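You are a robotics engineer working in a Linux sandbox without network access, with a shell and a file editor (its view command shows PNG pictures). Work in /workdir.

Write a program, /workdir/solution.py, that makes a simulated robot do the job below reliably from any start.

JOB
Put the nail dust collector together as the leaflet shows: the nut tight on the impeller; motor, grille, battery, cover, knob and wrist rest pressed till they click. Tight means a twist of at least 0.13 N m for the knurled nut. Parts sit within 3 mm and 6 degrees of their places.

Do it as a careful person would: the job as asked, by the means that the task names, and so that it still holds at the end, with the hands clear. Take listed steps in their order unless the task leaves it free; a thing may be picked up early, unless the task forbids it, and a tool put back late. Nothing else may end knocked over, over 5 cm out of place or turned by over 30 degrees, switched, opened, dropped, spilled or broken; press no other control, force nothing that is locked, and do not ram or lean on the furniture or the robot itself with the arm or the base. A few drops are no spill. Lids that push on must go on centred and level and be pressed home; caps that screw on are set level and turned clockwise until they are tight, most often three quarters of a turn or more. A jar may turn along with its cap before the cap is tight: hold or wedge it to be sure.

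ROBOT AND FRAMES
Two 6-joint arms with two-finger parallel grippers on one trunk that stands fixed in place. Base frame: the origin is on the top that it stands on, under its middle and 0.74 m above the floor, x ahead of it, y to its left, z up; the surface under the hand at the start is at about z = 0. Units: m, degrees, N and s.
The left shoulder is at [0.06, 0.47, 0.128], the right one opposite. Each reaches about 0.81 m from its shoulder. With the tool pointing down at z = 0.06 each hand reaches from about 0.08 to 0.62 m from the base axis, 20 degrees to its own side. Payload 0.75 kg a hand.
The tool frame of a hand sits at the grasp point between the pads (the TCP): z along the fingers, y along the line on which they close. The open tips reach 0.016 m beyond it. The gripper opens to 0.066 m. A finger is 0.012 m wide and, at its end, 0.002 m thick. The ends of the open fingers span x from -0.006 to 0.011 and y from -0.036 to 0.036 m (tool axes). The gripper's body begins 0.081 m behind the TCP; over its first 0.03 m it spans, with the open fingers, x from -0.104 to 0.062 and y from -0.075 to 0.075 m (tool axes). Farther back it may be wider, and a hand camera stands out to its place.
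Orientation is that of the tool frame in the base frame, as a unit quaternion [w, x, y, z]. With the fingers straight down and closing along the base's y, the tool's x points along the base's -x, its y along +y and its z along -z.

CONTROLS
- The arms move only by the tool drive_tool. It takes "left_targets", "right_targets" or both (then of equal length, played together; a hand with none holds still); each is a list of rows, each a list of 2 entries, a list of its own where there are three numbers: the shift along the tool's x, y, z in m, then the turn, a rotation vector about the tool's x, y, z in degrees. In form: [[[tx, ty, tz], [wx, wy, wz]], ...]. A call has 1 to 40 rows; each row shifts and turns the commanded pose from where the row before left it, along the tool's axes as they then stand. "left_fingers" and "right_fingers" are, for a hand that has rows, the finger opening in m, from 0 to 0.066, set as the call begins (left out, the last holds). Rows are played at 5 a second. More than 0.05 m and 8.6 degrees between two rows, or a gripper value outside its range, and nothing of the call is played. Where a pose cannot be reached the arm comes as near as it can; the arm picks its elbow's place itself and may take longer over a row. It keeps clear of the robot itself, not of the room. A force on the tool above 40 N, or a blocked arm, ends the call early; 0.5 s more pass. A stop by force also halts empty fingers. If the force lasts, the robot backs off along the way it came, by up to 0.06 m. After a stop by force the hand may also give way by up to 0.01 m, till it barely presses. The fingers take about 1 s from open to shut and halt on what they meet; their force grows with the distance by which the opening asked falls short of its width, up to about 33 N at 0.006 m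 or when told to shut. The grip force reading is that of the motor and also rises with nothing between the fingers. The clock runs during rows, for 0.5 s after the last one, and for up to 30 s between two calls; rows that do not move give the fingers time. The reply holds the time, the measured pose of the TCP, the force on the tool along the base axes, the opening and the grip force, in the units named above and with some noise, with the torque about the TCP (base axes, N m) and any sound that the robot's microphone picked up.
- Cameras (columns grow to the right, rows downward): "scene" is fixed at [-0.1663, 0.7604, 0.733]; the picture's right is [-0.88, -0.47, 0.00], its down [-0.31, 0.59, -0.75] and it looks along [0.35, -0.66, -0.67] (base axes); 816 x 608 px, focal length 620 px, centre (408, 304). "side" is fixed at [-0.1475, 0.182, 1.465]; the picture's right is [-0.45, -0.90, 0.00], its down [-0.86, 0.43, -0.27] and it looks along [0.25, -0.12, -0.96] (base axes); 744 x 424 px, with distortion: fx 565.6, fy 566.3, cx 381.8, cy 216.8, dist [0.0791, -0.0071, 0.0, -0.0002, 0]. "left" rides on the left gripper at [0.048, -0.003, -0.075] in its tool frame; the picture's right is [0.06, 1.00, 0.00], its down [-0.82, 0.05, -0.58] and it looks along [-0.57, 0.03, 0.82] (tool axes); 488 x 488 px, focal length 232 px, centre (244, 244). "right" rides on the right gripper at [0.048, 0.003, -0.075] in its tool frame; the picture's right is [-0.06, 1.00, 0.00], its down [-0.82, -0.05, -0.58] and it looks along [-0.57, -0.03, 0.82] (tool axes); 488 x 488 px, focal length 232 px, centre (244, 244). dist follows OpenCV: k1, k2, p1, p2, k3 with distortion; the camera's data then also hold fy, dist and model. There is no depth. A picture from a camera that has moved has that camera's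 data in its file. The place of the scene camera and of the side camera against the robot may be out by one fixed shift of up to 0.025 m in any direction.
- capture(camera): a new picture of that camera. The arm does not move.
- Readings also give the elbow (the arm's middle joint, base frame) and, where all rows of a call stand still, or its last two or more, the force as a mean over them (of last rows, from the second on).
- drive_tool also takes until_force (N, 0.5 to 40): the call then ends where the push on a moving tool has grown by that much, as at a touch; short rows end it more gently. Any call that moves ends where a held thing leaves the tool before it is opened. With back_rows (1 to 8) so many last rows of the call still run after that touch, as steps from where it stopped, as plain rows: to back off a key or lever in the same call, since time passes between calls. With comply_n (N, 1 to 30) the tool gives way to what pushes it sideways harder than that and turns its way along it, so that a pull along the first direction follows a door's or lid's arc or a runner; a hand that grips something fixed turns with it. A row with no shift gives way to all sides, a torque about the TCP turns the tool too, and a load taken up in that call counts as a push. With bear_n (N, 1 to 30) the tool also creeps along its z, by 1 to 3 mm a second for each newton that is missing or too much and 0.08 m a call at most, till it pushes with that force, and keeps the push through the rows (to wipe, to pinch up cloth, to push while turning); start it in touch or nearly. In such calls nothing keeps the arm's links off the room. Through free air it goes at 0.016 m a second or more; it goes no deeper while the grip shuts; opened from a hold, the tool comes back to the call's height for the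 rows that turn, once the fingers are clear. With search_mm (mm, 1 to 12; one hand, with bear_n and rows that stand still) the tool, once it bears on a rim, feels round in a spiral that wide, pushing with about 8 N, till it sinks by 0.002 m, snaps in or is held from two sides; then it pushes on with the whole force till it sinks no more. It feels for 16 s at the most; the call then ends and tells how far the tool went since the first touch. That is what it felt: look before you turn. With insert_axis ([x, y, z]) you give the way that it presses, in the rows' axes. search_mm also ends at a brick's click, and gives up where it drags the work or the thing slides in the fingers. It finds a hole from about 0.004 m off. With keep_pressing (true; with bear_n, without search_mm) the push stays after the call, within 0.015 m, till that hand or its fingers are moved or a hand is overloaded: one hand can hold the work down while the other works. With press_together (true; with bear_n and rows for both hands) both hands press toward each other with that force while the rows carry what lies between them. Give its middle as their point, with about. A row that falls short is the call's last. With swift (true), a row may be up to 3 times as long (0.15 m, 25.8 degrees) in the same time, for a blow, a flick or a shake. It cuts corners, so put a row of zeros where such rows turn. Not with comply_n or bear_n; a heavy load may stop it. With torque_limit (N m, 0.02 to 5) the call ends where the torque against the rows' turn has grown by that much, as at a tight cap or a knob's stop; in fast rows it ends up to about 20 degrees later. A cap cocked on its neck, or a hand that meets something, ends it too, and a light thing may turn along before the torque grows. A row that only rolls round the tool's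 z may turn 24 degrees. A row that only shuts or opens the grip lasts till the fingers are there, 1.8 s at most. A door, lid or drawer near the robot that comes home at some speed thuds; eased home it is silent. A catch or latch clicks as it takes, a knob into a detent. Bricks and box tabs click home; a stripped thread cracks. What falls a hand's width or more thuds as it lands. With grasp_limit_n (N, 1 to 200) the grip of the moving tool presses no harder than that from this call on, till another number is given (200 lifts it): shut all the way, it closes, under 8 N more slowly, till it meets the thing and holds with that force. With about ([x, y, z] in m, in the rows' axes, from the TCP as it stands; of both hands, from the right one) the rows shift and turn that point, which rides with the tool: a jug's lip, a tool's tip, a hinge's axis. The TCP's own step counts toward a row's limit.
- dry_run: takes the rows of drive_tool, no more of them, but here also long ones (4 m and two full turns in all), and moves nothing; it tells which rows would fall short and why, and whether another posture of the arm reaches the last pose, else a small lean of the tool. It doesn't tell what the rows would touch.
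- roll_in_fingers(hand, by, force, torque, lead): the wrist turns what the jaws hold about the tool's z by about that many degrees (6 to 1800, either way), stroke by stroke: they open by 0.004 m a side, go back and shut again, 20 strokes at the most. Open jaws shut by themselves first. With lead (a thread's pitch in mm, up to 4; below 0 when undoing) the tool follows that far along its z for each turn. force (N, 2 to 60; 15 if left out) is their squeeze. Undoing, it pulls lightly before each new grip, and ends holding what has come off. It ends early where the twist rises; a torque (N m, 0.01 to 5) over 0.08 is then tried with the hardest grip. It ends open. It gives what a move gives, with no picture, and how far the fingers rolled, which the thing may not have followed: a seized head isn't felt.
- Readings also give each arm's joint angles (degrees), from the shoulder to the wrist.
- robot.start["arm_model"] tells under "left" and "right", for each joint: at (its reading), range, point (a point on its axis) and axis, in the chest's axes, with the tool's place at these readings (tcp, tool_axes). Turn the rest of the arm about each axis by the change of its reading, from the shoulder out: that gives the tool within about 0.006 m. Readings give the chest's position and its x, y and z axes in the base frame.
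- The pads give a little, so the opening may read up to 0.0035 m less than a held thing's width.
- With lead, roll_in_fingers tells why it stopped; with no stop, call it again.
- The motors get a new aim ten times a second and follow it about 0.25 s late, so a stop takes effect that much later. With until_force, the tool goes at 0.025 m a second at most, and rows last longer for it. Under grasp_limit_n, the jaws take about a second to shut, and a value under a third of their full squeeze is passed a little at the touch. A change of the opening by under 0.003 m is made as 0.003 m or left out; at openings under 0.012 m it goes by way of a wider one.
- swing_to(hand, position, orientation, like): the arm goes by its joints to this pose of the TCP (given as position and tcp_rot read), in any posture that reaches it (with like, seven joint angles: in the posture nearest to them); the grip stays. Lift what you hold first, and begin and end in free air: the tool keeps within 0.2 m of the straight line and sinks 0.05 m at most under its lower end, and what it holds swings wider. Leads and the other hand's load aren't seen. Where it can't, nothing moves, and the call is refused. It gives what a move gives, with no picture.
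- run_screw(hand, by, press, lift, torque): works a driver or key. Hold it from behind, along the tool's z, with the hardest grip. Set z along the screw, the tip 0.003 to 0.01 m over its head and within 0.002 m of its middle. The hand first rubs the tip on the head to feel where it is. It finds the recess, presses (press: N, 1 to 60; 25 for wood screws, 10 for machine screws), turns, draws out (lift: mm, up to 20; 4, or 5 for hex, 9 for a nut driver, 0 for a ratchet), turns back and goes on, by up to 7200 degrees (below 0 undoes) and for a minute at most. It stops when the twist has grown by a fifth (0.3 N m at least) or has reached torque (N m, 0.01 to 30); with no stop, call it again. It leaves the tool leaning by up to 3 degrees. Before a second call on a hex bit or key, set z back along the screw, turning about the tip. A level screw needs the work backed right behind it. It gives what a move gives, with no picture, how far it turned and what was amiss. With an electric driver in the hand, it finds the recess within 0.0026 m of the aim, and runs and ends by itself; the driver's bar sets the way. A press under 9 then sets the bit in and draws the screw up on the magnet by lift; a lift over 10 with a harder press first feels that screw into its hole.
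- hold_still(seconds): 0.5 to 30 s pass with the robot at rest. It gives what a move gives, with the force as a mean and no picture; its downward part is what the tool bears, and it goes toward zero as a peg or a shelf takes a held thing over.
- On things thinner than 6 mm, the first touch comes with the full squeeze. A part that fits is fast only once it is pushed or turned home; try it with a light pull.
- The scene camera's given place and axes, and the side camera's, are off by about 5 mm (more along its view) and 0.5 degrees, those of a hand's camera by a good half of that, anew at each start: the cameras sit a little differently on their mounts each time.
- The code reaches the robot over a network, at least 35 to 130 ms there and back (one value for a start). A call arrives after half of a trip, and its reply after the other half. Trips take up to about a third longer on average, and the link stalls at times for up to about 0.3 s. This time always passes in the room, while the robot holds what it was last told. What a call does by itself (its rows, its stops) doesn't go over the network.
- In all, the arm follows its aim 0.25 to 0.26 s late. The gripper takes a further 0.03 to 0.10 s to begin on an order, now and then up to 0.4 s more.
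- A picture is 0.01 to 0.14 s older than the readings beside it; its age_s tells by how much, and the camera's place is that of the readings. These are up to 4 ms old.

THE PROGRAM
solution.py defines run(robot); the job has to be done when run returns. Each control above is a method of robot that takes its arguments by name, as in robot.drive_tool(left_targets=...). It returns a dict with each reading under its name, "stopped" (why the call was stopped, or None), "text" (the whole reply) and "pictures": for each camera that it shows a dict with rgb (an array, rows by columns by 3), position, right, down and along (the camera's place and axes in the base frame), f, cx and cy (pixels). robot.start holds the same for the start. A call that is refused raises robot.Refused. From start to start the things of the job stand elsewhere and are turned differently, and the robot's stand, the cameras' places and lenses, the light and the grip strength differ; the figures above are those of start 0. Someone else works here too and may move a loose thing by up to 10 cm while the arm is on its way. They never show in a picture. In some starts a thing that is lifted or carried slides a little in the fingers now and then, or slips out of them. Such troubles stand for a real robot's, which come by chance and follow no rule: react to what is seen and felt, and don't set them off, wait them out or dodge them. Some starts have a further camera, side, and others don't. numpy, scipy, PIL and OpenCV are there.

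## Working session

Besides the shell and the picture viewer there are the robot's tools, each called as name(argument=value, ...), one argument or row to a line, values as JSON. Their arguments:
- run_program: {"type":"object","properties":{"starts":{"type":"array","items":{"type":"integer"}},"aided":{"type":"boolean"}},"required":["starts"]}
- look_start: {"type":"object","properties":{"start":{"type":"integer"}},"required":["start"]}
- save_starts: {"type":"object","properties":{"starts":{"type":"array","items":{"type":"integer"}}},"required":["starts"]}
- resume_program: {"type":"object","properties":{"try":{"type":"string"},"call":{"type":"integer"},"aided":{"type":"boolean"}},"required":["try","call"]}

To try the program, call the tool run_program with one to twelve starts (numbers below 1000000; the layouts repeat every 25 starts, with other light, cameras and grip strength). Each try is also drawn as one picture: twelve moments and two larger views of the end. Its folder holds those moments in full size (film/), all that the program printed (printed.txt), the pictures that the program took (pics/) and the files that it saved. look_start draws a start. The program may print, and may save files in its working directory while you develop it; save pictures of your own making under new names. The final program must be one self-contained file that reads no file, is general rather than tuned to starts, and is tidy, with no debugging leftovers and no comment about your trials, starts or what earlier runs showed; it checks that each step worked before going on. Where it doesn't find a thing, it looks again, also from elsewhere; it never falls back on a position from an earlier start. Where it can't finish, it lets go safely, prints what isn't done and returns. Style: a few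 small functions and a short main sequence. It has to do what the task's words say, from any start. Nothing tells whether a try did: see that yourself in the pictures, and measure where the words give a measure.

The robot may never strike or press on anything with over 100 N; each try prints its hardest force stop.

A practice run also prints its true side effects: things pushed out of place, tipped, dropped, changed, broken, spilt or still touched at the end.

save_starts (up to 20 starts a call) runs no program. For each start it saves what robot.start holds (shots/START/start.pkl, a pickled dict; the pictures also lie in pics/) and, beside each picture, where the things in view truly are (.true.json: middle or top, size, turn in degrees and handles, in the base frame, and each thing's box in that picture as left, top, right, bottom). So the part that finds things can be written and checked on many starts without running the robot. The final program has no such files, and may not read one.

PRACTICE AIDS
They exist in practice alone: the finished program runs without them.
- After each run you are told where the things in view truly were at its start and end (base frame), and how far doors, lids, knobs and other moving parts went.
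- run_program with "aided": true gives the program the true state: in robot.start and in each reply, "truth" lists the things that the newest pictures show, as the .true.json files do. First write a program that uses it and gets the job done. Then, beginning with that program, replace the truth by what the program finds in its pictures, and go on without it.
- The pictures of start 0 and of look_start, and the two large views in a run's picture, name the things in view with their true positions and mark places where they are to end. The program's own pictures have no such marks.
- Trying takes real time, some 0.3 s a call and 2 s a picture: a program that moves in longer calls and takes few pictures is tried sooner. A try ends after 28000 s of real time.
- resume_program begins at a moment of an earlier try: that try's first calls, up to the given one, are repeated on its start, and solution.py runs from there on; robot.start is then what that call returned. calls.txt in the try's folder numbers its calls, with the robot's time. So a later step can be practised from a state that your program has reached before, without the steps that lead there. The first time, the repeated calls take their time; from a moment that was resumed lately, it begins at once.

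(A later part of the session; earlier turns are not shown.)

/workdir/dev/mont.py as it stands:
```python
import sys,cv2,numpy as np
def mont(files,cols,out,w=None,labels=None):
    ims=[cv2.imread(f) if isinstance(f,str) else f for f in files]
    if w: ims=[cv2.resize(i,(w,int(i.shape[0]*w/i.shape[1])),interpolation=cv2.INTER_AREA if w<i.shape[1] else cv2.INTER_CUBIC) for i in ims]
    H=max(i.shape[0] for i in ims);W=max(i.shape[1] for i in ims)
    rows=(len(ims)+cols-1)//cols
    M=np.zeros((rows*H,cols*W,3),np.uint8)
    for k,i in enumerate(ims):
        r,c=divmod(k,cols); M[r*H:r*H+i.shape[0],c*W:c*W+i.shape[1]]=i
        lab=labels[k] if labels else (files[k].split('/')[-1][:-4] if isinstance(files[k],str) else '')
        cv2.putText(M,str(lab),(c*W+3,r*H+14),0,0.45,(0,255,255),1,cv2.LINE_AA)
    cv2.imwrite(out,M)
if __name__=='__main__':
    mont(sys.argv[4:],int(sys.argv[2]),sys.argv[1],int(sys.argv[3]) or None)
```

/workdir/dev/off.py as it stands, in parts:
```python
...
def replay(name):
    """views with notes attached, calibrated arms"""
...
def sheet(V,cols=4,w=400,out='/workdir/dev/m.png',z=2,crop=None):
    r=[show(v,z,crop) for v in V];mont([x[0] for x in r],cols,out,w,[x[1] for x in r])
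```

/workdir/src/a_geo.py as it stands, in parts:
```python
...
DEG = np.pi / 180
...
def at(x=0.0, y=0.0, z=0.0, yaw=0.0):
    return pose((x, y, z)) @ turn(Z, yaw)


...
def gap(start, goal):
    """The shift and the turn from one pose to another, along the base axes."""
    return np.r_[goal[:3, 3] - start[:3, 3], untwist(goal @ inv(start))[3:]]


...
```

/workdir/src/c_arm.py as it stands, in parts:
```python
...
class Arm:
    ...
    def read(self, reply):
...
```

```bash
cd /workdir && cat src/g_plan.py src/h_work.py
```

```text
# ---------------------------------------------------------------- planning

Plan = namedtuple("Plan", "cost arm grip goal")
NO_PLAN = Plan(np.inf, None, None, None)
PLAY, HOVER = 10, 90
TILTS = (0, -12, 12, -24, 24, -36)
RIGHTING = [(0, -64, 14), (0, -79, 29), (0, -90, 40), (180, 49, 14), (180, 64, 29), (180, 77, 40)]


def upright(place):
    return place[2, 2] > 0.9


def turns(period):
    return [at(yaw=yaw) for yaw in np.arange(0, 360, period or 15)]


def cheapest(plans):
    return min(plans, key=lambda plan: plan.cost, default=NO_PLAN)


def grip_on(thing, tips):
    """The pose of a thing in the tool, from the pose of the fingertips on it; the nut is held on the wrist's axis."""
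    return inv(tips @ DOWN @ at(-0.5 if thing.name == "nut" else -2.5, 0, -TIPS))


class Planner:
    """Chooses the arm, the grip and the way for one thing."""

    def __init__(self, bench, thing):
        self.bench, self.thing, self.strains = bench, thing, {}

    def strain(self, arm, place, grip):
        """How awkward it is to hold the thing at this place and over it; infinite if it can't be done."""
        tool = place @ inv(grip)
        key = (arm.side, *np.round(tool[:3].ravel() + 0.0003, 2))
        if key not in self.strains:
            self.strains[key] = np.inf
            tools = [at(z=z) @ tool for z in np.linspace(0, CARRY - place[2, 3], 5)]
            q = arm.posture(tool)
            if q is not None and all(arm.posture(above) is not None for above in (tools[-1], tool @ at(z=-HOVER))):
                balls = hand_points(self.thing.width + PLAY)
                gaps = self.bench.clearance(tools + [tool @ at(z=-HOVER)], balls, self.thing.name)
                if gaps.min() > 0.5:
                    squeeze = max(0, 3 - gaps[:, balls[:, 3] > 6].min() / 5) ** 2
                    stretch = max(0, norm(apply(tool, -200 * Z) - arm.pivots[1]) - 530) / 60
                    self.strains[key] = squeeze + stretch + (q[5] / 2) ** 2 + q[3] ** 2
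        return self.strains[key]

    def best(self, start, goals, grips, extra):
        picks = [(extra + self.strain(arm, start, grip), arm, grip) for arm in self.bench.arms for grip in grips]
        return cheapest(Plan(cost + self.strain(arm, goal, grip), arm, grip, goal)
                        for cost, arm, grip in picks if cost < np.inf for goal in goals)

    def carry(self, start, goal, period=30, tilts=TILTS):
        """The best plan from the start to the goal, where the thing may be turned by this period."""
        thing, plan = self.thing, NO_PLAN
        goals = [goal @ spin for spin in turns(period)]
        for tilt in tilts:
            if abs(tilt) / 12 < plan.cost:
                tips = at(z=thing.grip + 5 * abs(np.sin(tilt * DEG)))
                grips = [grip_on(thing, tips @ spin @ turn(Y, tilt)) for spin in turns(0 if thing.round else 180)]
                plan = cheapest([plan, self.best(start, goals, grips, abs(tilt) / 12)])
        return plan

    def seat(self, start):
        thing = self.thing
        goal = level(self.bench.housing.place) @ thing.seat
        return self.carry(start, goal, thing.lies[-1].period, (0,) if thing.name == "nut" else TILTS)

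    def tip(self, start, spot, ways):
        """The best plan to take a thing that lies on its side to the spot, leaning in one of these ways."""
        plans = []
        for yaw, tilt, lean in ways:
            foot = -apply(turn(Y, lean), self.thing.shape.edges[:, :3])[:, 2].min()
            goals = [spot @ spin @ at(z=foot) @ turn(Y, lean) for spin in turns(30)]
            grip = grip_on(self.thing, at(z=5, yaw=yaw) @ turn(Y, tilt) @ at(z=-7))
            plans.append(self.best(start, goals, [grip], lean / 15))
        return cheapest(plans)

    def right(self, start, spot):
        return self.tip(start, spot, RIGHTING)

    def shift(self, start, spot):
        return self.tip(start, spot, [(yaw, tilt + side, 94) for yaw, side in ((0, -94), (180, 94)) for tilt in (0, -20, 20)])

    def free_spots(self):
        """Clear places on the table, those on the thing's way to the housing first."""
        spots = np.array([(x, y, 8) for x in range(-60, 440, 25) for y in range(-450, 451, 25)], float)
        room = self.bench.clearance([pose(spot) for spot in spots], np.zeros((1, 4)), self.thing.name)[:, 0]
        way = norm(spots - self.thing.place[:3, 3], axis=1) + 0.7 * norm(spots - self.bench.housing.place[:3, 3], axis=1)
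        order = np.argsort(way - 3 * np.minimum(room, 80))
        return [at(*spots[k, :2]) for k in order if room[k] > self.thing.shape.radius + 25]

    def via(self, first, then):
        """The best plan of the first kind to a free spot from which there is one of the second kind."""
        start, plans = self.thing.place, []
        if first(start, level(start)).cost < np.inf:
            for spot in self.free_spots():
                plan = first(start, spot)
                if plan.cost < np.inf and (onward := then(plan.goal).cost) < np.inf:
                    plans.append(plan._replace(cost=plan.cost + onward + 0.1 * len(plans)))
                if len(plans) == 5:
                    break
        return cheapest(plans)

    def next_leg(self):
        """The next plan on the thing's way, and whether it ends at its seat."""
        start = self.thing.place
        if upright(start):
            plan = self.seat(start)
            if plan.cost < np.inf:
                return plan, True
        plan = self.via(self.carry if upright(start) else self.right, lambda goal: self.seat(level(goal)))
        if plan.cost == np.inf and not upright(start):
            plan = self.via(self.shift, lambda goal: self.right(goal, level(goal)))
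        if plan.cost == np.inf:
            raise GiveUp("no hand can get at it")
        return plan, False


# ---------------------------------------------------------------- handling

def measure(bench, thing, view, slack):
    """Corrects the place of a loose thing from a picture; tells whether it is there."""
    lie = thing.lies[-1 if upright(thing.place) else 0]
    frame = at(z=(thing.place @ inv(lie.pose))[2, 3]) @ level(thing.place @ inv(lie.pose))
    place, match = fit(view, thing.shape, frame, slack, lie.pose, bench.obstacles(thing.name))
    note("measure", name=thing.name, place=place, prior=thing.place, match=match)
    if match > 0.42:
        frame = place @ inv(lie.pose)
        thing.place = at(z=frame[2, 3]) @ level(frame) @ lie.pose
    return match > 0.42


def search(bench, thing):
    """Looks over the whole table, from other places each time, till the thing and the housing are found."""
    for shift in range(3):
        views = [view for arm in bench.arms for view in bench.scan(arm, shift)]
        found = locate(views, bench.housing, TABLE, [FIXTURES])
        if found.match > 0.55:
            bench.housing.place, bench.lost = level(found.place), False
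        bench.take_stock(views)
        if thing.place is not None and not bench.lost:
            return
    raise GiveUp("the housing is lost" if bench.lost else "it is nowhere to be seen")


def approach(bench, thing):
    """Brings a hand over the thing; gives the plan for it and whether that ends at its seat."""
    for _ in range(5):
        if thing.place is None or bench.lost:
            search(bench, thing)
        planned = thing.place
        plan, last = Planner(bench, thing).next_leg()
        for other in bench.arms:
            if other is not plan.arm:
                bench.park(other)
        bench.travel(plan.arm, plan.arm.posture(thing.place @ inv(plan.grip) @ at(z=-HOVER)), OPEN)
        view = plan.arm.look()
        if not measure(bench, thing, view, spread((4, 4, 2), (0.5, 0.5, 4))):
            found = locate([view], thing, (thing.place[:2, 3], (140, 140)), bench.obstacles(thing.name))
            thing.place = found.place if found.sure > 0.12 else None
        elif norm(gap(planned, thing.place) / spread(9, 9)) < 1:
            return plan, last
    raise Failure("it does not stay where it is seen")


def watch_load(arm, view):
    """Checks that the hand still holds its load and learns how that lies in it."""
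    thing, frame = arm.load, view.tool @ at(2.5, 0, 12)
    if arm.opening < thing.width - 6:
        arm.load = None
        raise Failure("it slipped out of the fingers")
    slack, body = spread((1.5, 0.4, 1.5 if thing.grip else 0.03), (0.6, 1.5, 1.5)), inv(frame) @ view.tool @ arm.grip
    place, match = fit(view, thing.shape, frame, slack, body)
    if match < 0.6:
        wider = fit(view, thing.shape, frame, spread((3, 0.5, 3), (1, 4, 3)), body)
        place, match = wider if wider[1] > match + 0.1 else (place, match)
    note("load", name=arm.load.name, grip=inv(view.tool) @ place, prior=arm.grip, match=match, opening=arm.opening)
    if match < 0.33:
        raise Failure("it lies askew in the fingers")
    arm.grip = inv(view.tool) @ place


def watch_housing(bench, arm, view, seat):
    """Measures the housing's pose as it seems from this hand."""
    housing, centre = bench.housing, at(*seat[:2, 3], 60)
    others = bench.obstacles("housing", "leaflet", arm.load and arm.load.name)[1:]
    others += [(arm.load.shape, view.tool @ arm.grip)] if arm.load else []
    for slack in (spread(2.5, (0.7, 0.7, 1.5)), spread((6, 6, 3), (0.7, 0.7, 3))):
        place, match = fit(view, housing.shape, level(housing.place) @ centre, slack, inv(centre), others, 0.1)
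        note("housing", place=place, prior=housing.place, match=match)
        if match > 0.5:
            housing.place = place
            return
    bench.lost = True
    raise Failure("the housing is not where it was")


def pick(bench, thing, plan):
    """Takes the thing; one whose grip is at its very foot is taken with the fingertips on the table."""
    arm, top = plan.arm, apply(thing.place, thing.shape.edges[:, :3])[:, 2].max()
    tool = thing.place @ inv(plan.grip)
    back = (top + 10 - apply(tool, TIPS * Z)[2]) / -tool[2, 2]
    arm.straight(tool @ at(z=-back), opening=thing.width + PLAY)
    if not measure(bench, thing, arm.look(), spread(2, (0.5, 0.5, 2))):
        raise Failure("it has been moved")
    tool = thing.place @ inv(plan.grip)
    arm.settle(tool @ at(z=-back), 1.0)
    if not arm.straight(tool @ at(z=0 if thing.grip else 4), 8, learn=thing.grip > 0):
        raise Failure("the fingers met something")
    if not measure(bench, thing, arm.look(), spread((1.5, 1.5, 0.7), (0.5, 0.5, 1.5))):
        raise Failure("it has been moved")
    grip = inv(arm.tool) @ thing.place
    note("pick", name=thing.name, err=gap(arm.tool, tool), tool=arm.tool)
    arm.fingers(0)
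    arm.load, arm.grip = thing, at(0, -apply(grip, thing.grip * Z)[1], 0 if thing.grip else TIPS - grip[2, 3]) @ grip
    watch_load(arm, arm.look())
    rise(arm)
    watch_load(arm, arm.look())


def rise(arm):
    """Lifts the hand straight up till it, or its load, is at the height for carrying."""
    height = (arm.tool @ (arm.grip if arm.load else at(z=TIPS + 25)))[2, 3]
    if height < CARRY - 5:
        arm.straight(at(z=CARRY - height) @ arm.tool, 15)


def carry(bench, plan):
    arm = plan.arm
    bench.travel(arm, arm.posture(at(z=CARRY - plan.goal[2, 3]) @ plan.goal @ inv(plan.grip)))


def let_go(arm):
    arm.fingers(arm.opening + PLAY + 2)
    arm.load = None


def set_down(plan):
    arm, thing = plan.arm, plan.arm.load
    foot = apply(plan.goal, thing.shape.edges[:, :3])[:, 2].min()
    arm.straight(at(z=20 - foot) @ plan.goal @ inv(arm.grip), 20)
    arm.straight(at(z=-1 - foot) @ plan.goal @ inv(arm.grip), 8, learn=0)
    let_go(arm)
    thing.place = level(plan.goal) if plan.goal[2, 2] > 0.5 else plan.goal
    arm.straight(arm.tool @ at(z=-HOVER), 20)
```

```bash
cd /workdir && cat src/i_fit.py dev/hook.py dev/off.py dev/mk.sh dev/sh.py dev/t22.py
```

```text
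# ---------------------------------------------------------------- fitting

ORDER = "motor impeller nut filter grille battery cover knob rest".split()
TIGHT = 0.2


def watch(bench, arm, seat):
    """Looks at the load and the housing; gives the load's way from its seat."""
    view = arm.look()
    watch_load(arm, view)
    watch_housing(bench, arm, view, seat)
    return gap(bench.housing.place @ seat, arm.tool @ arm.grip)


def enter(bench, arm, seat):
    """Tries the load on its guide at one spot after another, and then feels round for it."""
    thing, spots = arm.load, np.random.default_rng(0).normal(0, 0.8, (400, 2))
    mouth = seat @ at(z=thing.entry)
    watch(bench, arm, seat)
    arm.settle(bench.housing.place @ mouth, 1.5, arm.grip, 11)
    for _ in range(3 if thing.clicks else 7):
        spot = spots[np.exp(-2 * norm(spots[:, None] - spots, axis=2) ** 2).sum(1).argmax()]
        for _ in range(2):
            watch(bench, arm, seat)
            arm.settle(at(*spot) @ bench.housing.place @ mouth, 0.5, arm.grip, 5)
        arm.dip(gap(bench.housing.place @ mouth, arm.tool @ arm.grip)[2] + 7)
        way = watch(bench, arm, seat)
        note("tap", name=arm.load.name, way=way, spot=spot, force=arm.force)
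        print("  tap", (way[:3] - thing.entry * Z).round(1), (way[3:] / DEG).round(1), arm.force, bench.clicks_due())
        if way[2] < thing.entry - 2:
            return
        spots = spots[norm(spots - way[:2], axis=1) > 0.6]
        arm.dip(-7)
    arm.settle(bench.housing.place @ mouth, 0.5, arm.grip, 5)
    arm.press(6, search_mm=2.5)
    way = watch(bench, arm, seat)
    print("  search", (way[:3] - thing.entry * Z).round(1), bench.clicks_due())
    if way[2] > thing.entry - 2:
        raise Failure("it does not go in")


def screw(bench, arm, seat):
    """Runs the nut down in long strokes, with the wrist's axis on the shaft, till it twice stops the hand."""
    nut, arm.load, stops = arm.load, None, 0
    for stroke in range(14):
        arm.fingers(nut.width + 16)
        arm.roll(-160, 22)
        watch_housing(bench, arm, arm.look(), seat)
        tips = bench.housing.place @ seat @ at(z=3)
        note("stroke", name="nut", way=gap(tips, arm.tool @ at(z=TIPS)))
        arm.settle(tips @ at(yaw=heading((inv(tips) @ arm.tool @ DOWN)[:, 0])) @ DOWN, 0.6, at(z=TIPS))
        arm.fingers(nut.width - 3 if stroke < 6 and not stops else 0)
        start = arm.q[5]
        stops = 0 if arm.roll(160, 9, torque_limit=TIGHT) else stops + 1
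        print("  stroke", round((arm.q[5] - start) / DEG), arm.reply[arm.side + "_wrist_torque"][2], arm.force, gap(tips, arm.tool @ at(z=15.5))[:3].round(1), round(arm.opening, 1), bench.clicks_due())
        if stops >= 2 and abs(arm.q[5] - start) < 40 * DEG:
            return
    raise GiveUp("it does not come tight")


def click(bench, arm, hold):
    """Presses till the snap is heard: as the thing is held, then with the fingertips on its top."""
    if bench.clicks_due() > 0:
        arm.press(30)
    if arm.load:
        print("  home", (way := watch(bench, arm, bench.fitted[arm.load.name]))[:3].round(1), (way[3:] / DEG).round(1), "due", bench.clicks_due())
        note("pressed", name=arm.load.name, way=way)
    let_go(arm)
    for options in ({}, {"search_mm": 2}):
        if bench.clicks_due() > 0:
            arm.straight(at(z=35) @ arm.tool)
            arm.fingers(12)
            arm.settle(at(z=30) @ hold, 1.5)
            arm.press(30, **options)
            print("  poke", gap(hold, arm.tool)[:3].round(1), "due", bench.clicks_due())


def inspect(bench, arm, thing):
    """Looks whether the thing sits in its place."""
    seat = bench.fitted[thing.name]
    rise(arm)
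    arm.fingers(OPEN)
    view = arm.look()
    watch_housing(bench, arm, view, seat)
    goal = bench.housing.place @ seat
    place, match = fit(view, thing.shape, goal, spread(1.5, 1.5), others=bench.obstacles(thing.name))
    way = gap(goal, place)
    note("after", name=thing.name, seat=seat, way=way, match=match, place=place)
    print("  seen", way[:3].round(1), (way[3:] / DEG).round(1), round(match, 2))
    if bench.clicks_due() > 0 or match < 0.3 or norm(way[:3]) > 6:
        del bench.fitted[thing.name]
        raise GiveUp("it does not sit in its place")


def insert(bench, thing, plan):
    arm, seat = plan.arm, inv(level(bench.housing.place)) @ plan.goal
    checkpoint(bench, "over " + thing.name, goal=plan.goal, side=arm.side)
    enter(bench, arm, seat)
    if thing.name == "nut":
        screw(bench, arm, seat)
    else:
        arm.straight(at(z=-2 - gap(bench.housing.place @ seat, arm.tool @ arm.grip)[2]) @ arm.tool, 6, learn=0)
    bench.fitted[thing.name], arm.grip = seat, arm.grip
    click(bench, arm, bench.housing.place @ seat @ inv(plan.grip))
    inspect(bench, arm, thing)


def back_off(bench, way_back):
    """Brings the hand out into the open and its load back to where it was taken."""
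    arm = way_back.arm
    if arm.load is None and arm.opening > 5:
        let_go(arm)
    rise(arm)
    if arm.load:
        carry(bench, way_back)
        set_down(way_back)


def install(bench, thing):
    """Takes the thing to its seat leg by leg, and begins anew when a step fails."""
    for _ in range(10):
        way_back = None
        try:
            checkpoint(bench, thing.name)
            plan, last = approach(bench, thing)
            print(thing.name, plan.arm.side, round(plan.cost, 1), last, round(plan.arm.reply["time"]))
            way_back = plan._replace(goal=thing.place)
            pick(bench, thing, plan)
            carry(bench, plan)
            if last:
                return insert(bench, thing, plan)
            watch_load(plan.arm, plan.arm.look())
            set_down(plan)
        except Failure as failure:
            print(f"Trouble with the {thing.name}: {failure}.")
            if way_back:
                back_off(bench, way_back)
    raise GiveUp("all tries failed")


def run(robot):
    bench = start_bench(robot)
    try:
        for name in ORDER:
            install(bench, bench.things[name])
    except (Failure, GiveUp) as failure:
        print(f"Not done: {', '.join(name for name in ORDER if name not in bench.fitted)} ({failure}).")
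    for arm in bench.arms:
        let_go(arm)
        rise(arm)
        bench.park(arm)


# ======== development wrapper (not part of the final program)
import pickle, os, time as _time, traceback
np.set_printoptions(precision=2, suppress=True, linewidth=170)
LOG = []
class Logged:
    def __init__(s, robot):
        s._r = robot; s.start = robot.start; s.Refused = robot.Refused; LOG.append(('start', {}, robot.start))
    def __getattr__(s, name):
        def call(**kw):
            r = getattr(s._r, name)(**kw); LOG.append((name, kw, r)); return r
        return call
def note(tag, **kw): LOG.append(('note', dict(tag=tag, **kw), None))
_run = run
def run(robot):
    t = _time.process_time()
    try: _run(Logged(robot))
    except Exception: print(*[l[:110] for l in traceback.format_exc().split('\n') if 'File' in l][1:], traceback.format_exc().split('\n')[-2], sep='\n')
    finally:
        pickle.dump(LOG, open('log.pkl', 'wb')); print('calls', sum(l[0] != 'note' for l in LOG) - 1, 'cpu', round(_time.process_time() - t))
def ncalls(): return BASE[0] + sum(l[0] != 'note' for l in LOG) - 1
BASE, MARKS, FIRST = [0], [], [None]
def checkpoint(b, tag, **kw):
    last = [l[2] for l in LOG if l[2] and 'time' in l[2]][-1]
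    arms = [{**{k: getattr(a, k) for k in ('mount', 'offset', 'bias', 'aim', 'q', 'hue', 'grip', 'opening', 'force', 'reply', 'heard')}, 'load': a.load and a.load.name} for a in b.arms]
    MARKS.append(pickle.loads(pickle.dumps(dict(tag=tag, call=ncalls(), time=last['time'], arms=arms, places={k: t.place for k, t in b.things.items()}, fitted=b.fitted, kw=kw))))
    pickle.dump((FIRST[0] or LOG[0][2], MARKS), open('marks.pkl', 'wb')); open('marks.txt', 'a').write(f"{ncalls()} {tag}\n")
def start_bench(robot):
    if os.path.exists('/workdir/dev/resume.txt') and robot.start.get('time', 1) != 0:
        name, call = open('/workdir/dev/resume.txt').read().split()
        first, marks = pickle.load(open(f'/workdir/runs/{name}/marks.pkl', 'rb')); m = [m for m in marks if m['call'] == int(call)][-1]
        FIRST[0] = first; BASE[0] = int(call); keep = robot.start; robot.start = first; b = Bench(robot); robot.start = keep
        LOG[0] = ('start', {}, first); LOG.append(('note', dict(tag='resume', mark=m), None))
        for a, d in zip(b.arms, m['arms']): a.__dict__.update(d); a.load = d['load'] and b.things[d['load']]
        for k, p in m['places'].items(): b.things[k].place = p
        if 'heard' not in m['arms'][0]: b.arms[0].heard = 'snap' * sum(b.things[k].clicks for k in m['fitted'])
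        b.fitted = m['fitted']; b.kw = m['kw']; b.tag = m['tag']; return b
    b = Bench(robot); b.get_bearings(); note('cal', o=[a.offset for a in b.arms], m=[a.mount for a in b.arms], H=b.housing.place); return b
import sys,pickle,time,glob,os;sys.path.insert(0,'/workdir/dev')
exec(''.join(open(f).read() for f in sorted(glob.glob('/workdir/src/[a-y]_*.py'))))
np.set_printoptions(precision=2,suppress=True,linewidth=170)
from mont import mont
class Stub:
    Refused=Exception
class Lazy(View):
    last=[]
    def __init__(s,arm,p):
        s.arm,s.q,s.opening,s.pic=arm,arm.q.copy(),arm.opening,p
    def __getattr__(s,k):
        if k not in('focal','centre','rgb','soft','light','tint','rays','free'):raise AttributeError(k)
        q,o=s.arm.q,s.arm.opening;s.arm.q,s.arm.opening=s.q,s.opening;View.__init__(s,s.arm,s.pic);s.arm.q,s.arm.opening=q,o
        Lazy.last.append(s)
        if len(Lazy.last)>40:
            x=Lazy.last.pop(0)
            for kk in('rgb','soft','light','tint','rays','free'):x.__dict__.pop(kk,None)
        return s.__dict__[k]
def loadrun(name):
    L=pickle.load(open(glob.glob(f'/workdir/runs/{name}/log.pkl')[-1],'rb'));r=Stub();r.start=L[0][2]
    arms={s:Arm(r,s) for s in('left','right')};views=[]
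    if 'pictures' in r.start and r.start['left_width']>.06:
        for a in arms.values():a.mount=fit_mount(View(a,r.start['pictures'][a.side]))[0]
    n=0
    for k,(name,kw,rep) in enumerate(L[1:],1):
        if name!='note':n+=1
        if name=='capture':
            a=arms[kw['camera']];p=rep['pictures'][a.side];v=Lazy(a,p);v.call=n;v.tag=L[k+1][1].get('tag') if k+1<len(L) else None;v.truth=rep.get('truth');views.append(v)
        elif rep and 'left_position' in rep:
            for a in arms.values():a.read(rep)
    return L,arms,views
def truth(n):
    out={}
    import json
    for f in glob.glob(f'/workdir/shots/{n%25}/pics/*.true.json'):
        for t in json.load(open(f))['things']:out[t['name'].split()[-1].replace('pack','battery')]=(np.array(t['centre'])*1e3,t['yaw'])
    return out
def bgr(v):return np.uint8(v.rgb[...,::-1]).copy()
def draw(v,items,z=2,crop=None,others=()):
    im=cv2.resize(bgr(v),None,fx=z,fy=z,interpolation=cv2.INTER_CUBIC);U=[]
    for shape,T in items:
        S=v.visible(shape,T,others)
        if not len(S):continue
        u=v.project(apply(inv(v.camera)@T,S[:,:3]));U.append(u)
        for p in u:cv2.circle(im,tuple(np.round(((p+.5)*z-.5)*8).astype(int)),9,(0,0,255),-1,cv2.LINE_AA,3)
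    if crop and U:
        u=np.vstack(U);h=int(max(crop,(u.max(0)-u.min(0)).max()/2+8));h=min(h,244);m=np.clip(((u.min(0)+u.max(0))/2).astype(int),h,488-h);im=im[(m[1]-h)*z:(m[1]+h)*z,(m[0]-h)*z:(m[0]+h)*z]
    return im
def load007(n):
    L,arms,V=loadrun(f'007_start{n}');o,H=pickle.load(open('/workdir/dev/cal007.pkl','rb'))[n]
    for s,a in arms.items():a.offset=o[s]
    return arms,V,H
N007=(0,1,3,4,7,14,17,20,21,23)
def ba(build,p0,free,items,rounds=(4,3,2,2),show=True):
    """items: [view,frame,body,slack,others]; frame is the prior mean"""
    p=dict(p0);xs=[np.zeros(6) if len(it)<6 else it[5] for it in items];nf=len(free)
    for reach in rounds:
        sh=build(**p);A=np.eye(nf)*.05;b=np.zeros(nf);blocks=[];ms=[]
        for it,x in zip(items,xs):
            v,F,B,slack,oth=it[:5];place=F@twist(x)@B;eye=apply(inv(place),v.camera[:3,3]);S=sh.outline(eye)
            vis=v.visible(sh,place,oth);idx=np.array([np.flatnonzero((S==r).all(1))[0] for r in vis],int)
            if len(idx)<12:blocks.append(None);continue
            C=inv(v.camera)@F;e,n,w=v.edges(moved(C@twist(x)@B,S[idx]),reach,2.)
            f=lambda S,x:((v.project(apply(C@twist(x)@B,S[idx,:3]))-e)*n).sum(1)
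            r=f(S,x);cols=[]
            for k in free:
                for h in(1e-4,-1e-4):
                    S2=build(**{**p,k:p[k]+h}).outline(eye)
                    if len(S2)==len(S):break
                cols.append((f(S2,x)-r)/h)
            Jp=np.array(cols).T;Jx=np.array([(f(S,x+np.eye(6)[i]*1e-5)-r)/1e-5 for i in range(6)]).T
            W=w/((.3+.15*reach**1.3)**2+(2*r)**2);Hxx=Jx.T*W@Jx+np.diag(slack**-2.);Hpx=Jp.T*W@Jx;gx=Jx.T*W@r+x/slack**2;Hi=inv(Hxx)
            A+=Jp.T*W@Jp-Hpx@Hi@Hpx.T;b+=Jp.T*W@r-Hpx@Hi@gx;blocks.append((Hi,Hpx,gx));ms.append(np.mean(np.sqrt(w)*np.exp(-(r/.9)**2)))
        d=-np.linalg.solve(A,b)*1.3;p.update({k:p[k]+x for k,x in zip(free,d)})
        xs=[x if bl is None else x-1.3*bl[0]@(bl[2]+bl[1].T@d/1.3) for x,bl in zip(xs,blocks)]
    if show:print(len(items),' '.join(f'{k}={p[k]:.2f}({s:.2f})' for k,s in zip(free,np.sqrt(np.diag(inv(A))))),'match',np.percentile(ms,[10,50,90]))
    return p,[it[1]@twist(x)@it[2] for it,x in zip(items,xs)]
def replay(name):
    """views with notes attached, calibrated arms"""
    L,arms,V=loadrun(name);c=[l[1] for l in L if l[0]=='note' and l[1]['tag'] in('cal','resume')]
    base=0
    if c and c[0]['tag']=='cal':
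        for a,o,m in zip(arms.values(),c[0]['o'],c[0]['m']):a.offset=o;a.mount=m
    elif c:
        base=c[0]['mark']['call']
        for a,d in zip(arms.values(),c[0]['mark']['arms']):a.offset=d['offset'];a.mount=d['mount'];a.hue=d['hue']
    it=iter(V);v=None;nm=''
    for n,kw,rep in L[1:]:
        if n=='capture':v=next(it);v.notes={};v.call+=base;v.name=nm
        elif n=='note' and v is not None:
            v.notes[kw['tag']]=kw;nm=v.name=kw.get('name',nm)
    return L,arms,V
KIT={t.name:t for t in kit()}
def show(v,z=1,crop=None):
    it=[];n=v.notes;lab=f'{v.call} {v.name}'
    if 'measure' in n:it.append((KIT[v.name].shape,n['measure']['place']));lab+=f" m{n['measure']['match']:.2f}"
    if 'load' in n:it.append((KIT[v.name].shape,v.tool@n['load']['grip']));lab+=f" l{n['load']['match']:.2f}"
    im=draw(v,it,z,crop if 'housing' not in n else None)
    if 'housing' in n:
        S=v.visible(KIT['housing'].shape,n['housing']['place'],it);lab+=f" h{n['housing']['match']:.2f}"
        for p in v.project(apply(inv(v.camera)@n['housing']['place'],S[:,:3])):cv2.circle(im,tuple(np.round(((p+.5)*z-.5)*8).astype(int)),9,(255,0,255),-1,cv2.LINE_AA,3)
    return im,lab+' '+' '.join(k for k in n if k not in('measure','load','housing'))
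def sheet(V,cols=4,w=400,out='/workdir/dev/m.png',z=2,crop=None):
    r=[show(v,z,crop) for v in V];mont([x[0] for x in r],cols,out,w,[x[1] for x in r])
#!/bin/bash
# usage: mk.sh file... : builds solution.py from src + extra + hook
cd /workdir; cat "$@" dev/hook.py > solution.py; python -c "import ast;ast.parse(open('solution.py').read())"; wc -l solution.py
exec(open('/workdir/dev/off.py').read())
L,arms,V=replay(sys.argv[1]);lo,hi=int(sys.argv[2]),int(sys.argv[3]);V=[v for v in V if lo<=v.call<=hi]
cols=int(sys.argv[4]) if len(sys.argv)>4 else 4
sheet(V,cols,1500//cols,crop=int(sys.argv[5]) if len(sys.argv)>5 else None);print(len(V))
exec(open('/workdir/dev/off.py').read())
for run in sys.argv[1:]:
    L,arms,V=replay(run);k=0;print('==',run);prev=None
    for n,kw,r in L[1:]:
        if n=='note':continue
        k+=1
        if n=='drive_tool':
            s='left' if 'left_targets' in kw else 'right';a=arms[s];a.read(r)
            if (r['stopped'] and not any(x in kw for x in('until_force','torque_limit','search_mm'))) or 'out of reach' in r['text']:
                print(k,s,len(kw[s+'_targets']),'tips',apply(a.tool,TIPS*Z),'from',prev[s],'F',a.force,'o',round(a.opening),'|',[l[:260] for l in r['text'].split('\n') if l.startswith('stopped') or 'reach' in l or 'heard' in l])
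            prev=prev or {};prev[s]=apply(a.tool,TIPS*Z)
```

```bash
cd /workdir && ls runs | tail -20; ls runs/016_start2 | head -20; cat runs/016_start2/printed.txt | cut -c1-170 | head -90
```

```text
007_start17
007_start20
007_start21
007_start23
007_start3
007_start4
007_start7
008_start4
009_start0
010_start0
010_start2
011_start0
012_start0
013_start0
014_start0
015_start0
016_start0
016_start11
016_start2
016_start7
calls.txt
film
film.png
log.pkl
marks.pkl
marks.txt
pics
printed.txt
solution.py
motor right 8.7 False 158
motor right 4.7 True 195
  tap [-1.5 -0.5 -1.4] [-1.9  0.2  0. ] [-1.  -4.   4.3] 0
  tap [-0.2  1.5 -8.1] [ 0.8  0.3 -0. ] [-2.  -6.6  1.3] 0
  home [ 0.5  2.7 -5.2] [ 1.   0.6 -1.3] due 0
  seen [-0.1 -0.8  1.2] [0.9 1.4 0.3] 0.6
impeller left 0.1 True 282
  tap [-0.2  0.6 -8.9] [ 1.5  0.5 -0. ] [-0.1  0.6  0.7] 0
  home [ 0.1 -0.3 -1.4] [1.4 0.4 0. ] due 0
  seen [ 0.5 -0.4 -3. ] [ 0.1 -0.  -0. ] 0.72
nut right 1.4 True 352
Trouble with the nut: it lies askew in the fingers.
nut right 1.4 True 391
Trouble with the nut: it lies askew in the fingers.
nut right 1.4 True 418
  tap [ 0.4  1.2 -5.7] [ 2.  -0.6  0.2] [-1.8 -3.3  0.9] 0
  stroke 318 0.12 [-0.5 -2.2  0.7] [-1.  -2.  -0.8] 22.7 1
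  stroke 318 0.1 [0.5 0.6 4. ] [-2.  -2.2 -1.4] 22.7 1
  stroke 319 0.12 [1.9 4.8 5.3] [ 0.1 -1.2 -2.2] 23.1 1
  stroke 320 0.09 [-0.7 -0.1  3.9] [-0.  -0.3 -2.1] 22.7 1
  stroke 319 0.08 [2.2 5.9 5.9] [ 0.3  0.7 -0.2] 23.0 1
  stroke 318 0.13 [ 0.5 -1.  -0.3] [-0.3 -0.1 -1.5] 22.9 1
  stroke 289 -0.13 [2.  6.2 1.6] [-0.6  0.4 -2. ] 22.4 1
  stroke 19 -0.17 [2.7 6.1 4.4] [ 0.1  0.5 -1.3] 22.2 1
  seen [ 0.5 -0.4 -0.6] [-0.2 -0.2 -0. ] 0.5
filter left 0.1 True 658
  tap [-0.3 -0.6 -5.7] [-4.1 -0.1 -0. ] [0.2 2.2 2.8] 0
  home [-0.2 -0.7  6.2] [-6.9 -0.2  0. ] due 0
  seen [-0.2  0.9 -1.2] [-0.2 -0.1  0.1] 0.71
grille left 0.1 True 711
Trouble with the grille: the left arm was stopped on its way.
grille left 0.0 True 811
  tap [-0.6  0.6 -3.7] [-0.   0.1  0. ] [-1.   4.6  2.1] 0
  home [ 0.   0.1 -0.8] [-1.1 -0.5  0.1] due 0
  seen [-0.5  0.5  1.5] [-0.1  0.3  0.1] 0.6
battery right 0.7 True 877
  tap [-0.  -0.3 -5.8] [-0.4 -1.8  0. ] [-1.3 -3.  -1.1] 0
  home [ 1.2  0.4 -1.9] [ 0.6  1.7 -0.1] due 0
  seen [ 0.1  0.1 -2.1] [-0.1  2.6 -0. ] 0.93
cover right 0.5 True 931
  tap [-0.6 -0.7 -6.7] [-0.8  0.5  0.1] [ 0.2 -1.8  0.3] 0
  home [-0.2  0.1 -0.2] [ 0.5 -0.2  0.1] due 0
  seen [-0.3 -0.   0.2] [ 0.1 -0.5  0.1] 0.54
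knob right 0.0 True 979
  tap [ 0.3 -0.2 -6.7] [-0.8 -0.1  0.1] [ 0.5 -3.5  0.4] 0
  home [ 0.5  0.4 -1.1] [ 0.3 -0.3  0. ] due 0
  seen [-0.1  0.   0.8] [ 0.8  0.2 -0. ] 0.65
rest right 0.7 True 1028
Trouble with the rest: the housing is not where it was.
rest right 0.7 True 1120
Trouble with the rest: the housing is not where it was.
rest right 0.7 True 1213
Trouble with the rest: the housing is not where it was.
rest right 0.7 True 1305
Trouble with the rest: the housing is not where it was.
rest right 0.7 True 1399
Trouble with the rest: the housing is not where it was.
rest right 0.7 True 1496
Trouble with the rest: the housing is not where it was.
rest right 0.8 True 1593
Trouble with the rest: the housing is not where it was.
rest right 0.7 True 1689
Trouble with the rest: the housing is not where it was.
rest right 0.7 True 1786
Trouble with the rest: the housing is not where it was.
rest right 0.8 True 1888
Trouble with the rest: the housing is not where it was.
Not done: rest (all tries failed).
calls 923 cpu 296
```

View /workdir/start0/pics/000_scene.png

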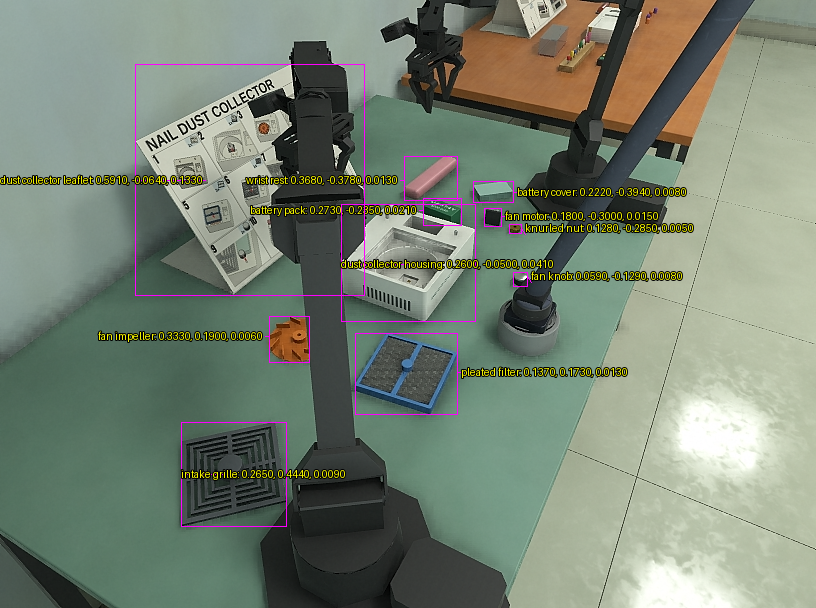

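```bash
cd /workdir && cat > dev/t23.py <<'E'
exec(open('/workdir/dev/off.py').read())
out=[]
for run in ('016_start2','016_start7'):
    L,arms,V=replay(run)
    bad=[v for v in V if 'housing' in v.notes and v.notes['housing']['match']<.5]
    print(run,[(v.call,v.name,round(v.notes['housing']['match'],2)) for v in bad])
    out+=bad[:3]
sheet(out,3,600)
E
python dev/t23.py; cut -c1-170 runs/016_start7/printed.txt | head -40
```

```text
016_start2 [(498, 'rest', 0.0), (543, 'rest', np.float64(0.37)), (587, 'rest', np.float64(0.34)), (632, 'rest', np.float64(0.36)), (677, 'rest', 0.0), (721, 'rest', 0.0), (767, 'rest', np.float64(0.36)), (812, 'rest', 0.0), (859, 'rest', np.float64(0.37)), (913, 'rest', np.float64(0.34))]
016_start7 [(241, 'filter', 0.0), (288, 'filter', 0.0), (332, 'filter', 0.0), (378, 'filter', 0.0), (422, 'filter', 0.0), (467, 'filter', 0.0), (512, 'filter', 0.0), (556, 'filter', 0.0), (600, 'filter', 0.0), (644, 'filter', 0.0)]
motor right 8.7 False 155
motor right 4.4 True 199
  tap [ 0.6  0.6 -5.7] [-1.1  0.3  0.4] [-0.7 -2.1  2. ] 0
  home [ 0.8  2.  -4.9] [-0.5  0.3 -0. ] due 0
  seen [-0.4 -0.9  0.9] [0.6 1.3 0.1] 0.7
impeller left 1.7 True 259
  tap [ 0.3 -0.9 -5.6] [ 0.1 -0.  -0.2] [-0.7  2.6  2.1] 0
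  home [ 0.3 -0.6  0.6] [ 0.1 -0.  -0.2] due 0
  seen [ 0.5 -0.7 -3. ] [-0.1 -0.5 -0. ] 0.76
nut right 1.1 True 308
  tap [ 0.1  0.2 -5.5] [-0.6  0.4  0.4] [-1.3 -3.2  3.3] 0
  stroke 319 0.08 [-1.  -1.   4.6] [ 0.2  0.3 -0.7] 22.8 0
  stroke 318 0.09 [0.7 1.1 4.2] [-0.9 -2.  -1.2] 23.5 0
  stroke 319 0.11 [-2.  -2.2  0.7] [-1.  -2.  -2.3] 22.8 0
  stroke 319 0.07 [0.4 4.  1.6] [-0.2 -0.1 -2.7] 23.1 0
  stroke 318 0.06 [-0.2  1.8  2.7] [-0.3 -0.6 -2.5] 23.1 0
  stroke 319 0.08 [-1.6 -3.9  2.8] [-1.9 -3.3 -2.1] 22.8 1
  stroke 260 -0.28 [0.3 0.9 1.7] [-0.1 -2.4 -0.1] 22.8 0
  stroke 13 -0.3 [-0.2  1.   1.4] [0.1 0.1 0.4] 22.1 1
  seen [ 0.6 -0.1 -0.9] [ 0.1 -0.5 -0. ] 0.59
filter right 1.3 True 542
Trouble with the filter: the housing is not where it was.
filter right 1.3 True 649
Trouble with the filter: the housing is not where it was.
filter right 1.3 True 756
Trouble with the filter: the housing is not where it was.
filter right 1.3 True 862
Trouble with the filter: the housing is not where it was.
filter right 1.3 True 974
Trouble with the filter: the housing is not where it was.
filter right 1.3 True 1081
Trouble with the filter: the housing is not where it was.
filter right 1.2 True 1192
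Trouble with the filter: the housing is not where it was.
filter right 1.2 True 1298
Trouble with the filter: the housing is not where it was.
filter right 1.2 True 1402
Trouble with the filter: the housing is not where it was.
filter right 1.2 True 1511
Trouble with the filter: the housing is not where it was.
```

View /workdir/dev/m.png

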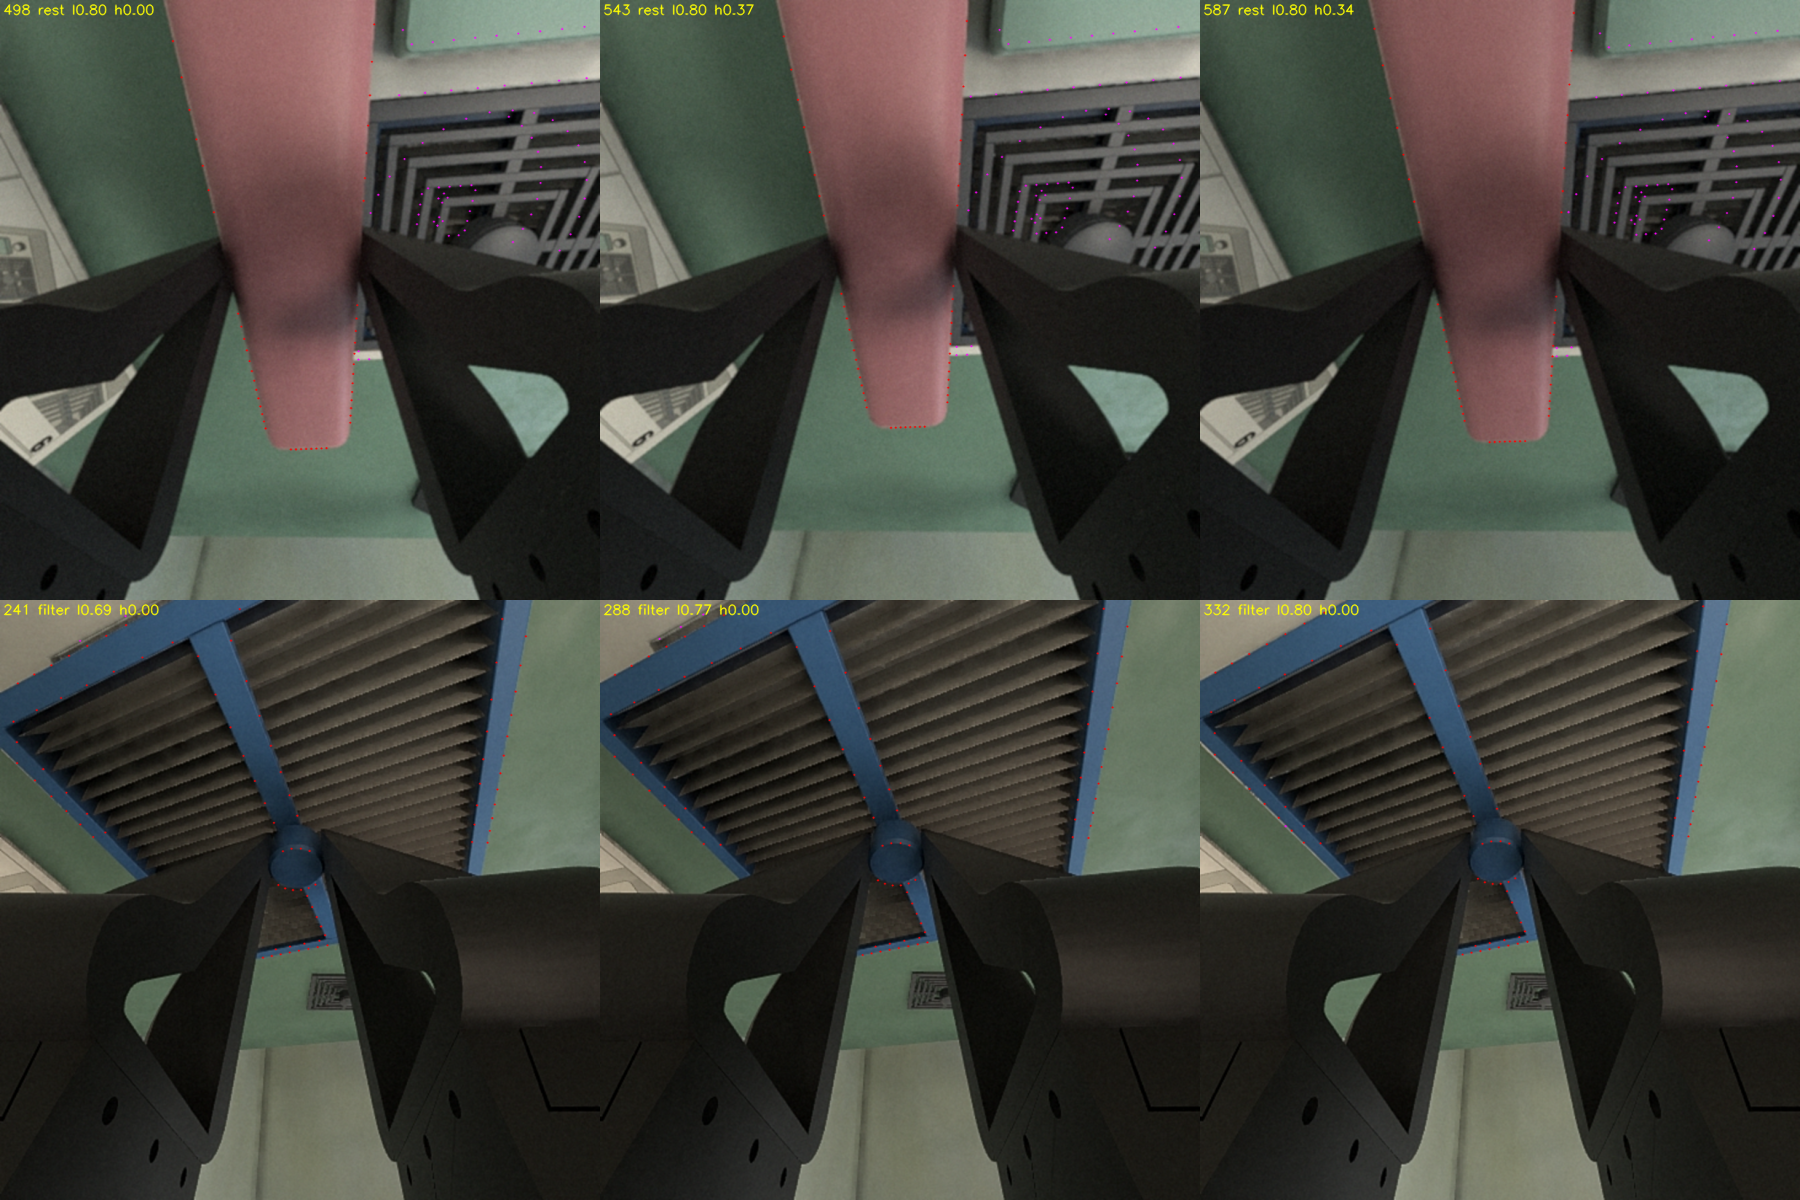

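```bash
cd /workdir && cat > dev/t24.py <<'E'
exec(open('/workdir/dev/off.py').read())
for run in sys.argv[1:]:
    L,arms,V=replay(run);H0=[l[1]['H'] for l in L if l[0]=='note' and l[1]['tag']=='cal'][0]
    print('==',run);last=None;rows=[]
    for v in V:
        n=v.notes
        if 'housing' in n and n['housing']['match']>.5:
            P=n['housing']['place'];c=at(-20,30,60);g=gap(H0@c,P@c)
            key=(v.name,v.arm.side[0])
            if key!=last:print('\n',*key,end=': ');last=key
            print('[%.1f %.1f %.1f|%.1f]%s'%(*g[:3],g[5]/DEG,'E' if 'load' not in n else ''),end=' ')
    print()
E
python dev/t24.py 016_start0 016_start2 016_start11
```

```text
== 016_start0

 motor r: [0.2 -0.2 0.2|0.1] [-0.6 -0.0 0.7|0.3] [-0.5 0.0 0.8|0.2] [-0.6 -0.1 0.5|0.1] [-0.5 0.2 0.9|-0.1] [0.1 -0.1 0.3|0.1]E 
 impeller l: [0.5 0.2 0.0|-0.2] [0.3 0.8 0.1|-0.0] [0.5 0.3 0.2|-0.1] [0.2 0.4 0.4|-0.1] [0.1 0.5 0.8|-0.2] [0.3 0.2 -0.3|-0.1]E 
== 016_start2

 motor r: [0.0 -0.3 0.0|0.1] [0.3 -0.2 0.7|0.0] [0.2 -0.2 0.5|-0.2] [0.4 -0.3 0.3|-0.2] [0.5 -0.1 0.6|0.1] [0.2 -0.2 0.6|-0.2] [0.4 -0.2 0.4|-0.1] [-0.2 -0.9 0.3|0.1] [-0.4 -0.5 -0.1|0.2]E 
 impeller l: [0.1 -0.0 -0.1|0.3] [0.3 0.6 0.0|0.1] [0.2 0.4 0.2|0.2] [0.4 0.3 0.7|0.1] [0.3 0.5 0.9|0.1] [0.1 -0.4 0.1|0.2]E 
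 nut r: [-0.4 -0.5 -0.0|0.2] [-0.1 -0.5 0.4|-0.1] [-0.1 -0.5 0.6|-0.4] [-0.2 -0.6 0.8|-0.4] [-0.1 -0.6 0.4|-0.1]E [-1.8 -1.9 0.6|0.6]E [-4.8 -5.2 0.5|2.3]E [-4.9 -5.2 0.5|2.5]E [-4.9 -5.4 0.6|2.4]E [-4.9 -5.1 0.3|2.4]E [-4.7 -4.8 0.3|2.3]E [-4.8 -5.2 0.3|2.3]E [-5.0 -4.4 -0.1|2.5]E 
 filter l: [-4.7 -4.0 -0.0|2.4] [-4.5 -3.4 0.2|2.5] [-4.6 -4.4 -0.3|2.3] [-4.3 -4.0 0.0|2.4] [-4.2 -4.1 -0.1|2.4] [-4.5 -4.2 -0.0|2.4]E 
 grille l: [-3.9 -3.7 -0.0|2.3] [-4.0 -3.9 0.2|2.5] [-4.2 -3.9 0.3|2.5] [-4.3 -3.9 0.0|2.6] [-4.3 -3.8 0.2|2.5] [-4.6 -4.1 -0.1|2.4]E 
 battery r: [-4.9 -4.4 0.1|2.5] [-4.5 -4.1 0.1|2.5] [-4.6 -4.2 0.0|2.5] [-4.0 -4.1 0.1|2.4] [-4.6 -4.1 0.1|2.4] [-4.3 -4.0 0.1|2.4]E 
 cover r: [-4.3 -4.2 -0.1|2.4] [-4.1 -4.2 -0.1|2.5] [-4.2 -4.1 -0.0|2.4] [-4.1 -4.3 -0.0|2.5] [-4.1 -4.3 0.1|2.5] [-4.1 -4.1 0.2|2.4]E 
 knob r: [-3.9 -4.7 -0.1|2.3] [-4.1 -4.4 0.3|2.4] [-3.9 -4.6 0.4|2.4] [-4.0 -4.6 -0.0|2.3] [-4.2 -4.6 0.3|2.4] [-4.5 -4.4 0.1|2.5]E 
 rest r: [-4.6 -3.9 -0.0|2.5] [-4.4 -3.7 0.1|2.5] 
== 016_start11

 motor r: [0.2 -0.4 0.0|0.0] [0.9 0.2 1.0|-0.1] [0.8 0.1 0.9|-0.9] [0.9 -0.2 1.0|-1.4] [0.8 -0.2 1.1|-1.5] [0.8 -0.3 0.8|-0.7] [0.8 -0.3 0.7|-0.7] [1.0 -0.3 0.9|-0.5] [-0.3 0.2 0.0|0.1]E 
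 impeller l: [-0.2 0.1 -0.0|0.1] [-0.1 0.4 0.0|0.1] [0.2 0.4 0.8|0.0] [0.2 0.2 1.0|0.1] [0.5 0.4 0.8|-0.0] [0.1 0.1 0.2|0.0]E 
 nut r: [-0.1 0.2 0.3|0.0] [0.2 0.0 0.5|-0.3] [0.5 -0.0 0.6|-0.3] [0.5 -0.1 0.7|-0.3] [0.6 -0.5 0.8|-0.5]E [0.5 -0.2 0.8|-0.5]E [0.6 -0.1 0.7|-0.3]E [0.6 0.2 0.7|-0.3]E [0.5 -0.2 0.9|-0.4]E [0.7 0.0 0.6|-0.5]E [0.0 -0.8 0.8|-0.2]E [-1.3 -1.6 0.8|0.2]E [-1.1 -1.9 0.9|0.2]E [-1.0 -2.1 0.6|0.1]E [-1.0 -1.5 0.8|0.3]E [-1.0 -2.1 0.8|0.3]E [-1.3 -2.1 0.8|0.5]E [-3.4 -2.5 0.1|1.3]E 
 filter l: [-2.6 -2.7 0.1|1.4] [-3.0 -2.0 -0.2|1.6] [-3.3 -1.8 -0.6|1.7] [-2.5 -2.2 0.7|1.3] [-2.6 -2.1 0.4|1.3] [-2.7 -2.4 -0.0|1.3]E 
 grille l: [-2.9 -2.8 0.1|1.4] [-3.1 -2.2 0.3|1.5] [-2.7 -2.3 0.5|1.3] [-2.3 -2.6 0.0|1.2] [-2.3 -2.8 0.2|1.2] [-2.2 -2.6 0.3|1.1] [-2.1 -2.4 0.6|1.1] [-2.5 -2.2 0.6|1.4] [-2.6 -2.6 -0.0|1.4]E 
 battery r: [-2.3 -2.8 0.0|1.0] [-2.0 -2.5 0.2|1.1] [-1.4 -2.6 0.0|1.1] [-2.3 -2.6 0.7|1.2] [-1.6 -2.6 0.1|1.1] [-1.8 -2.3 -0.1|1.3]E 
```

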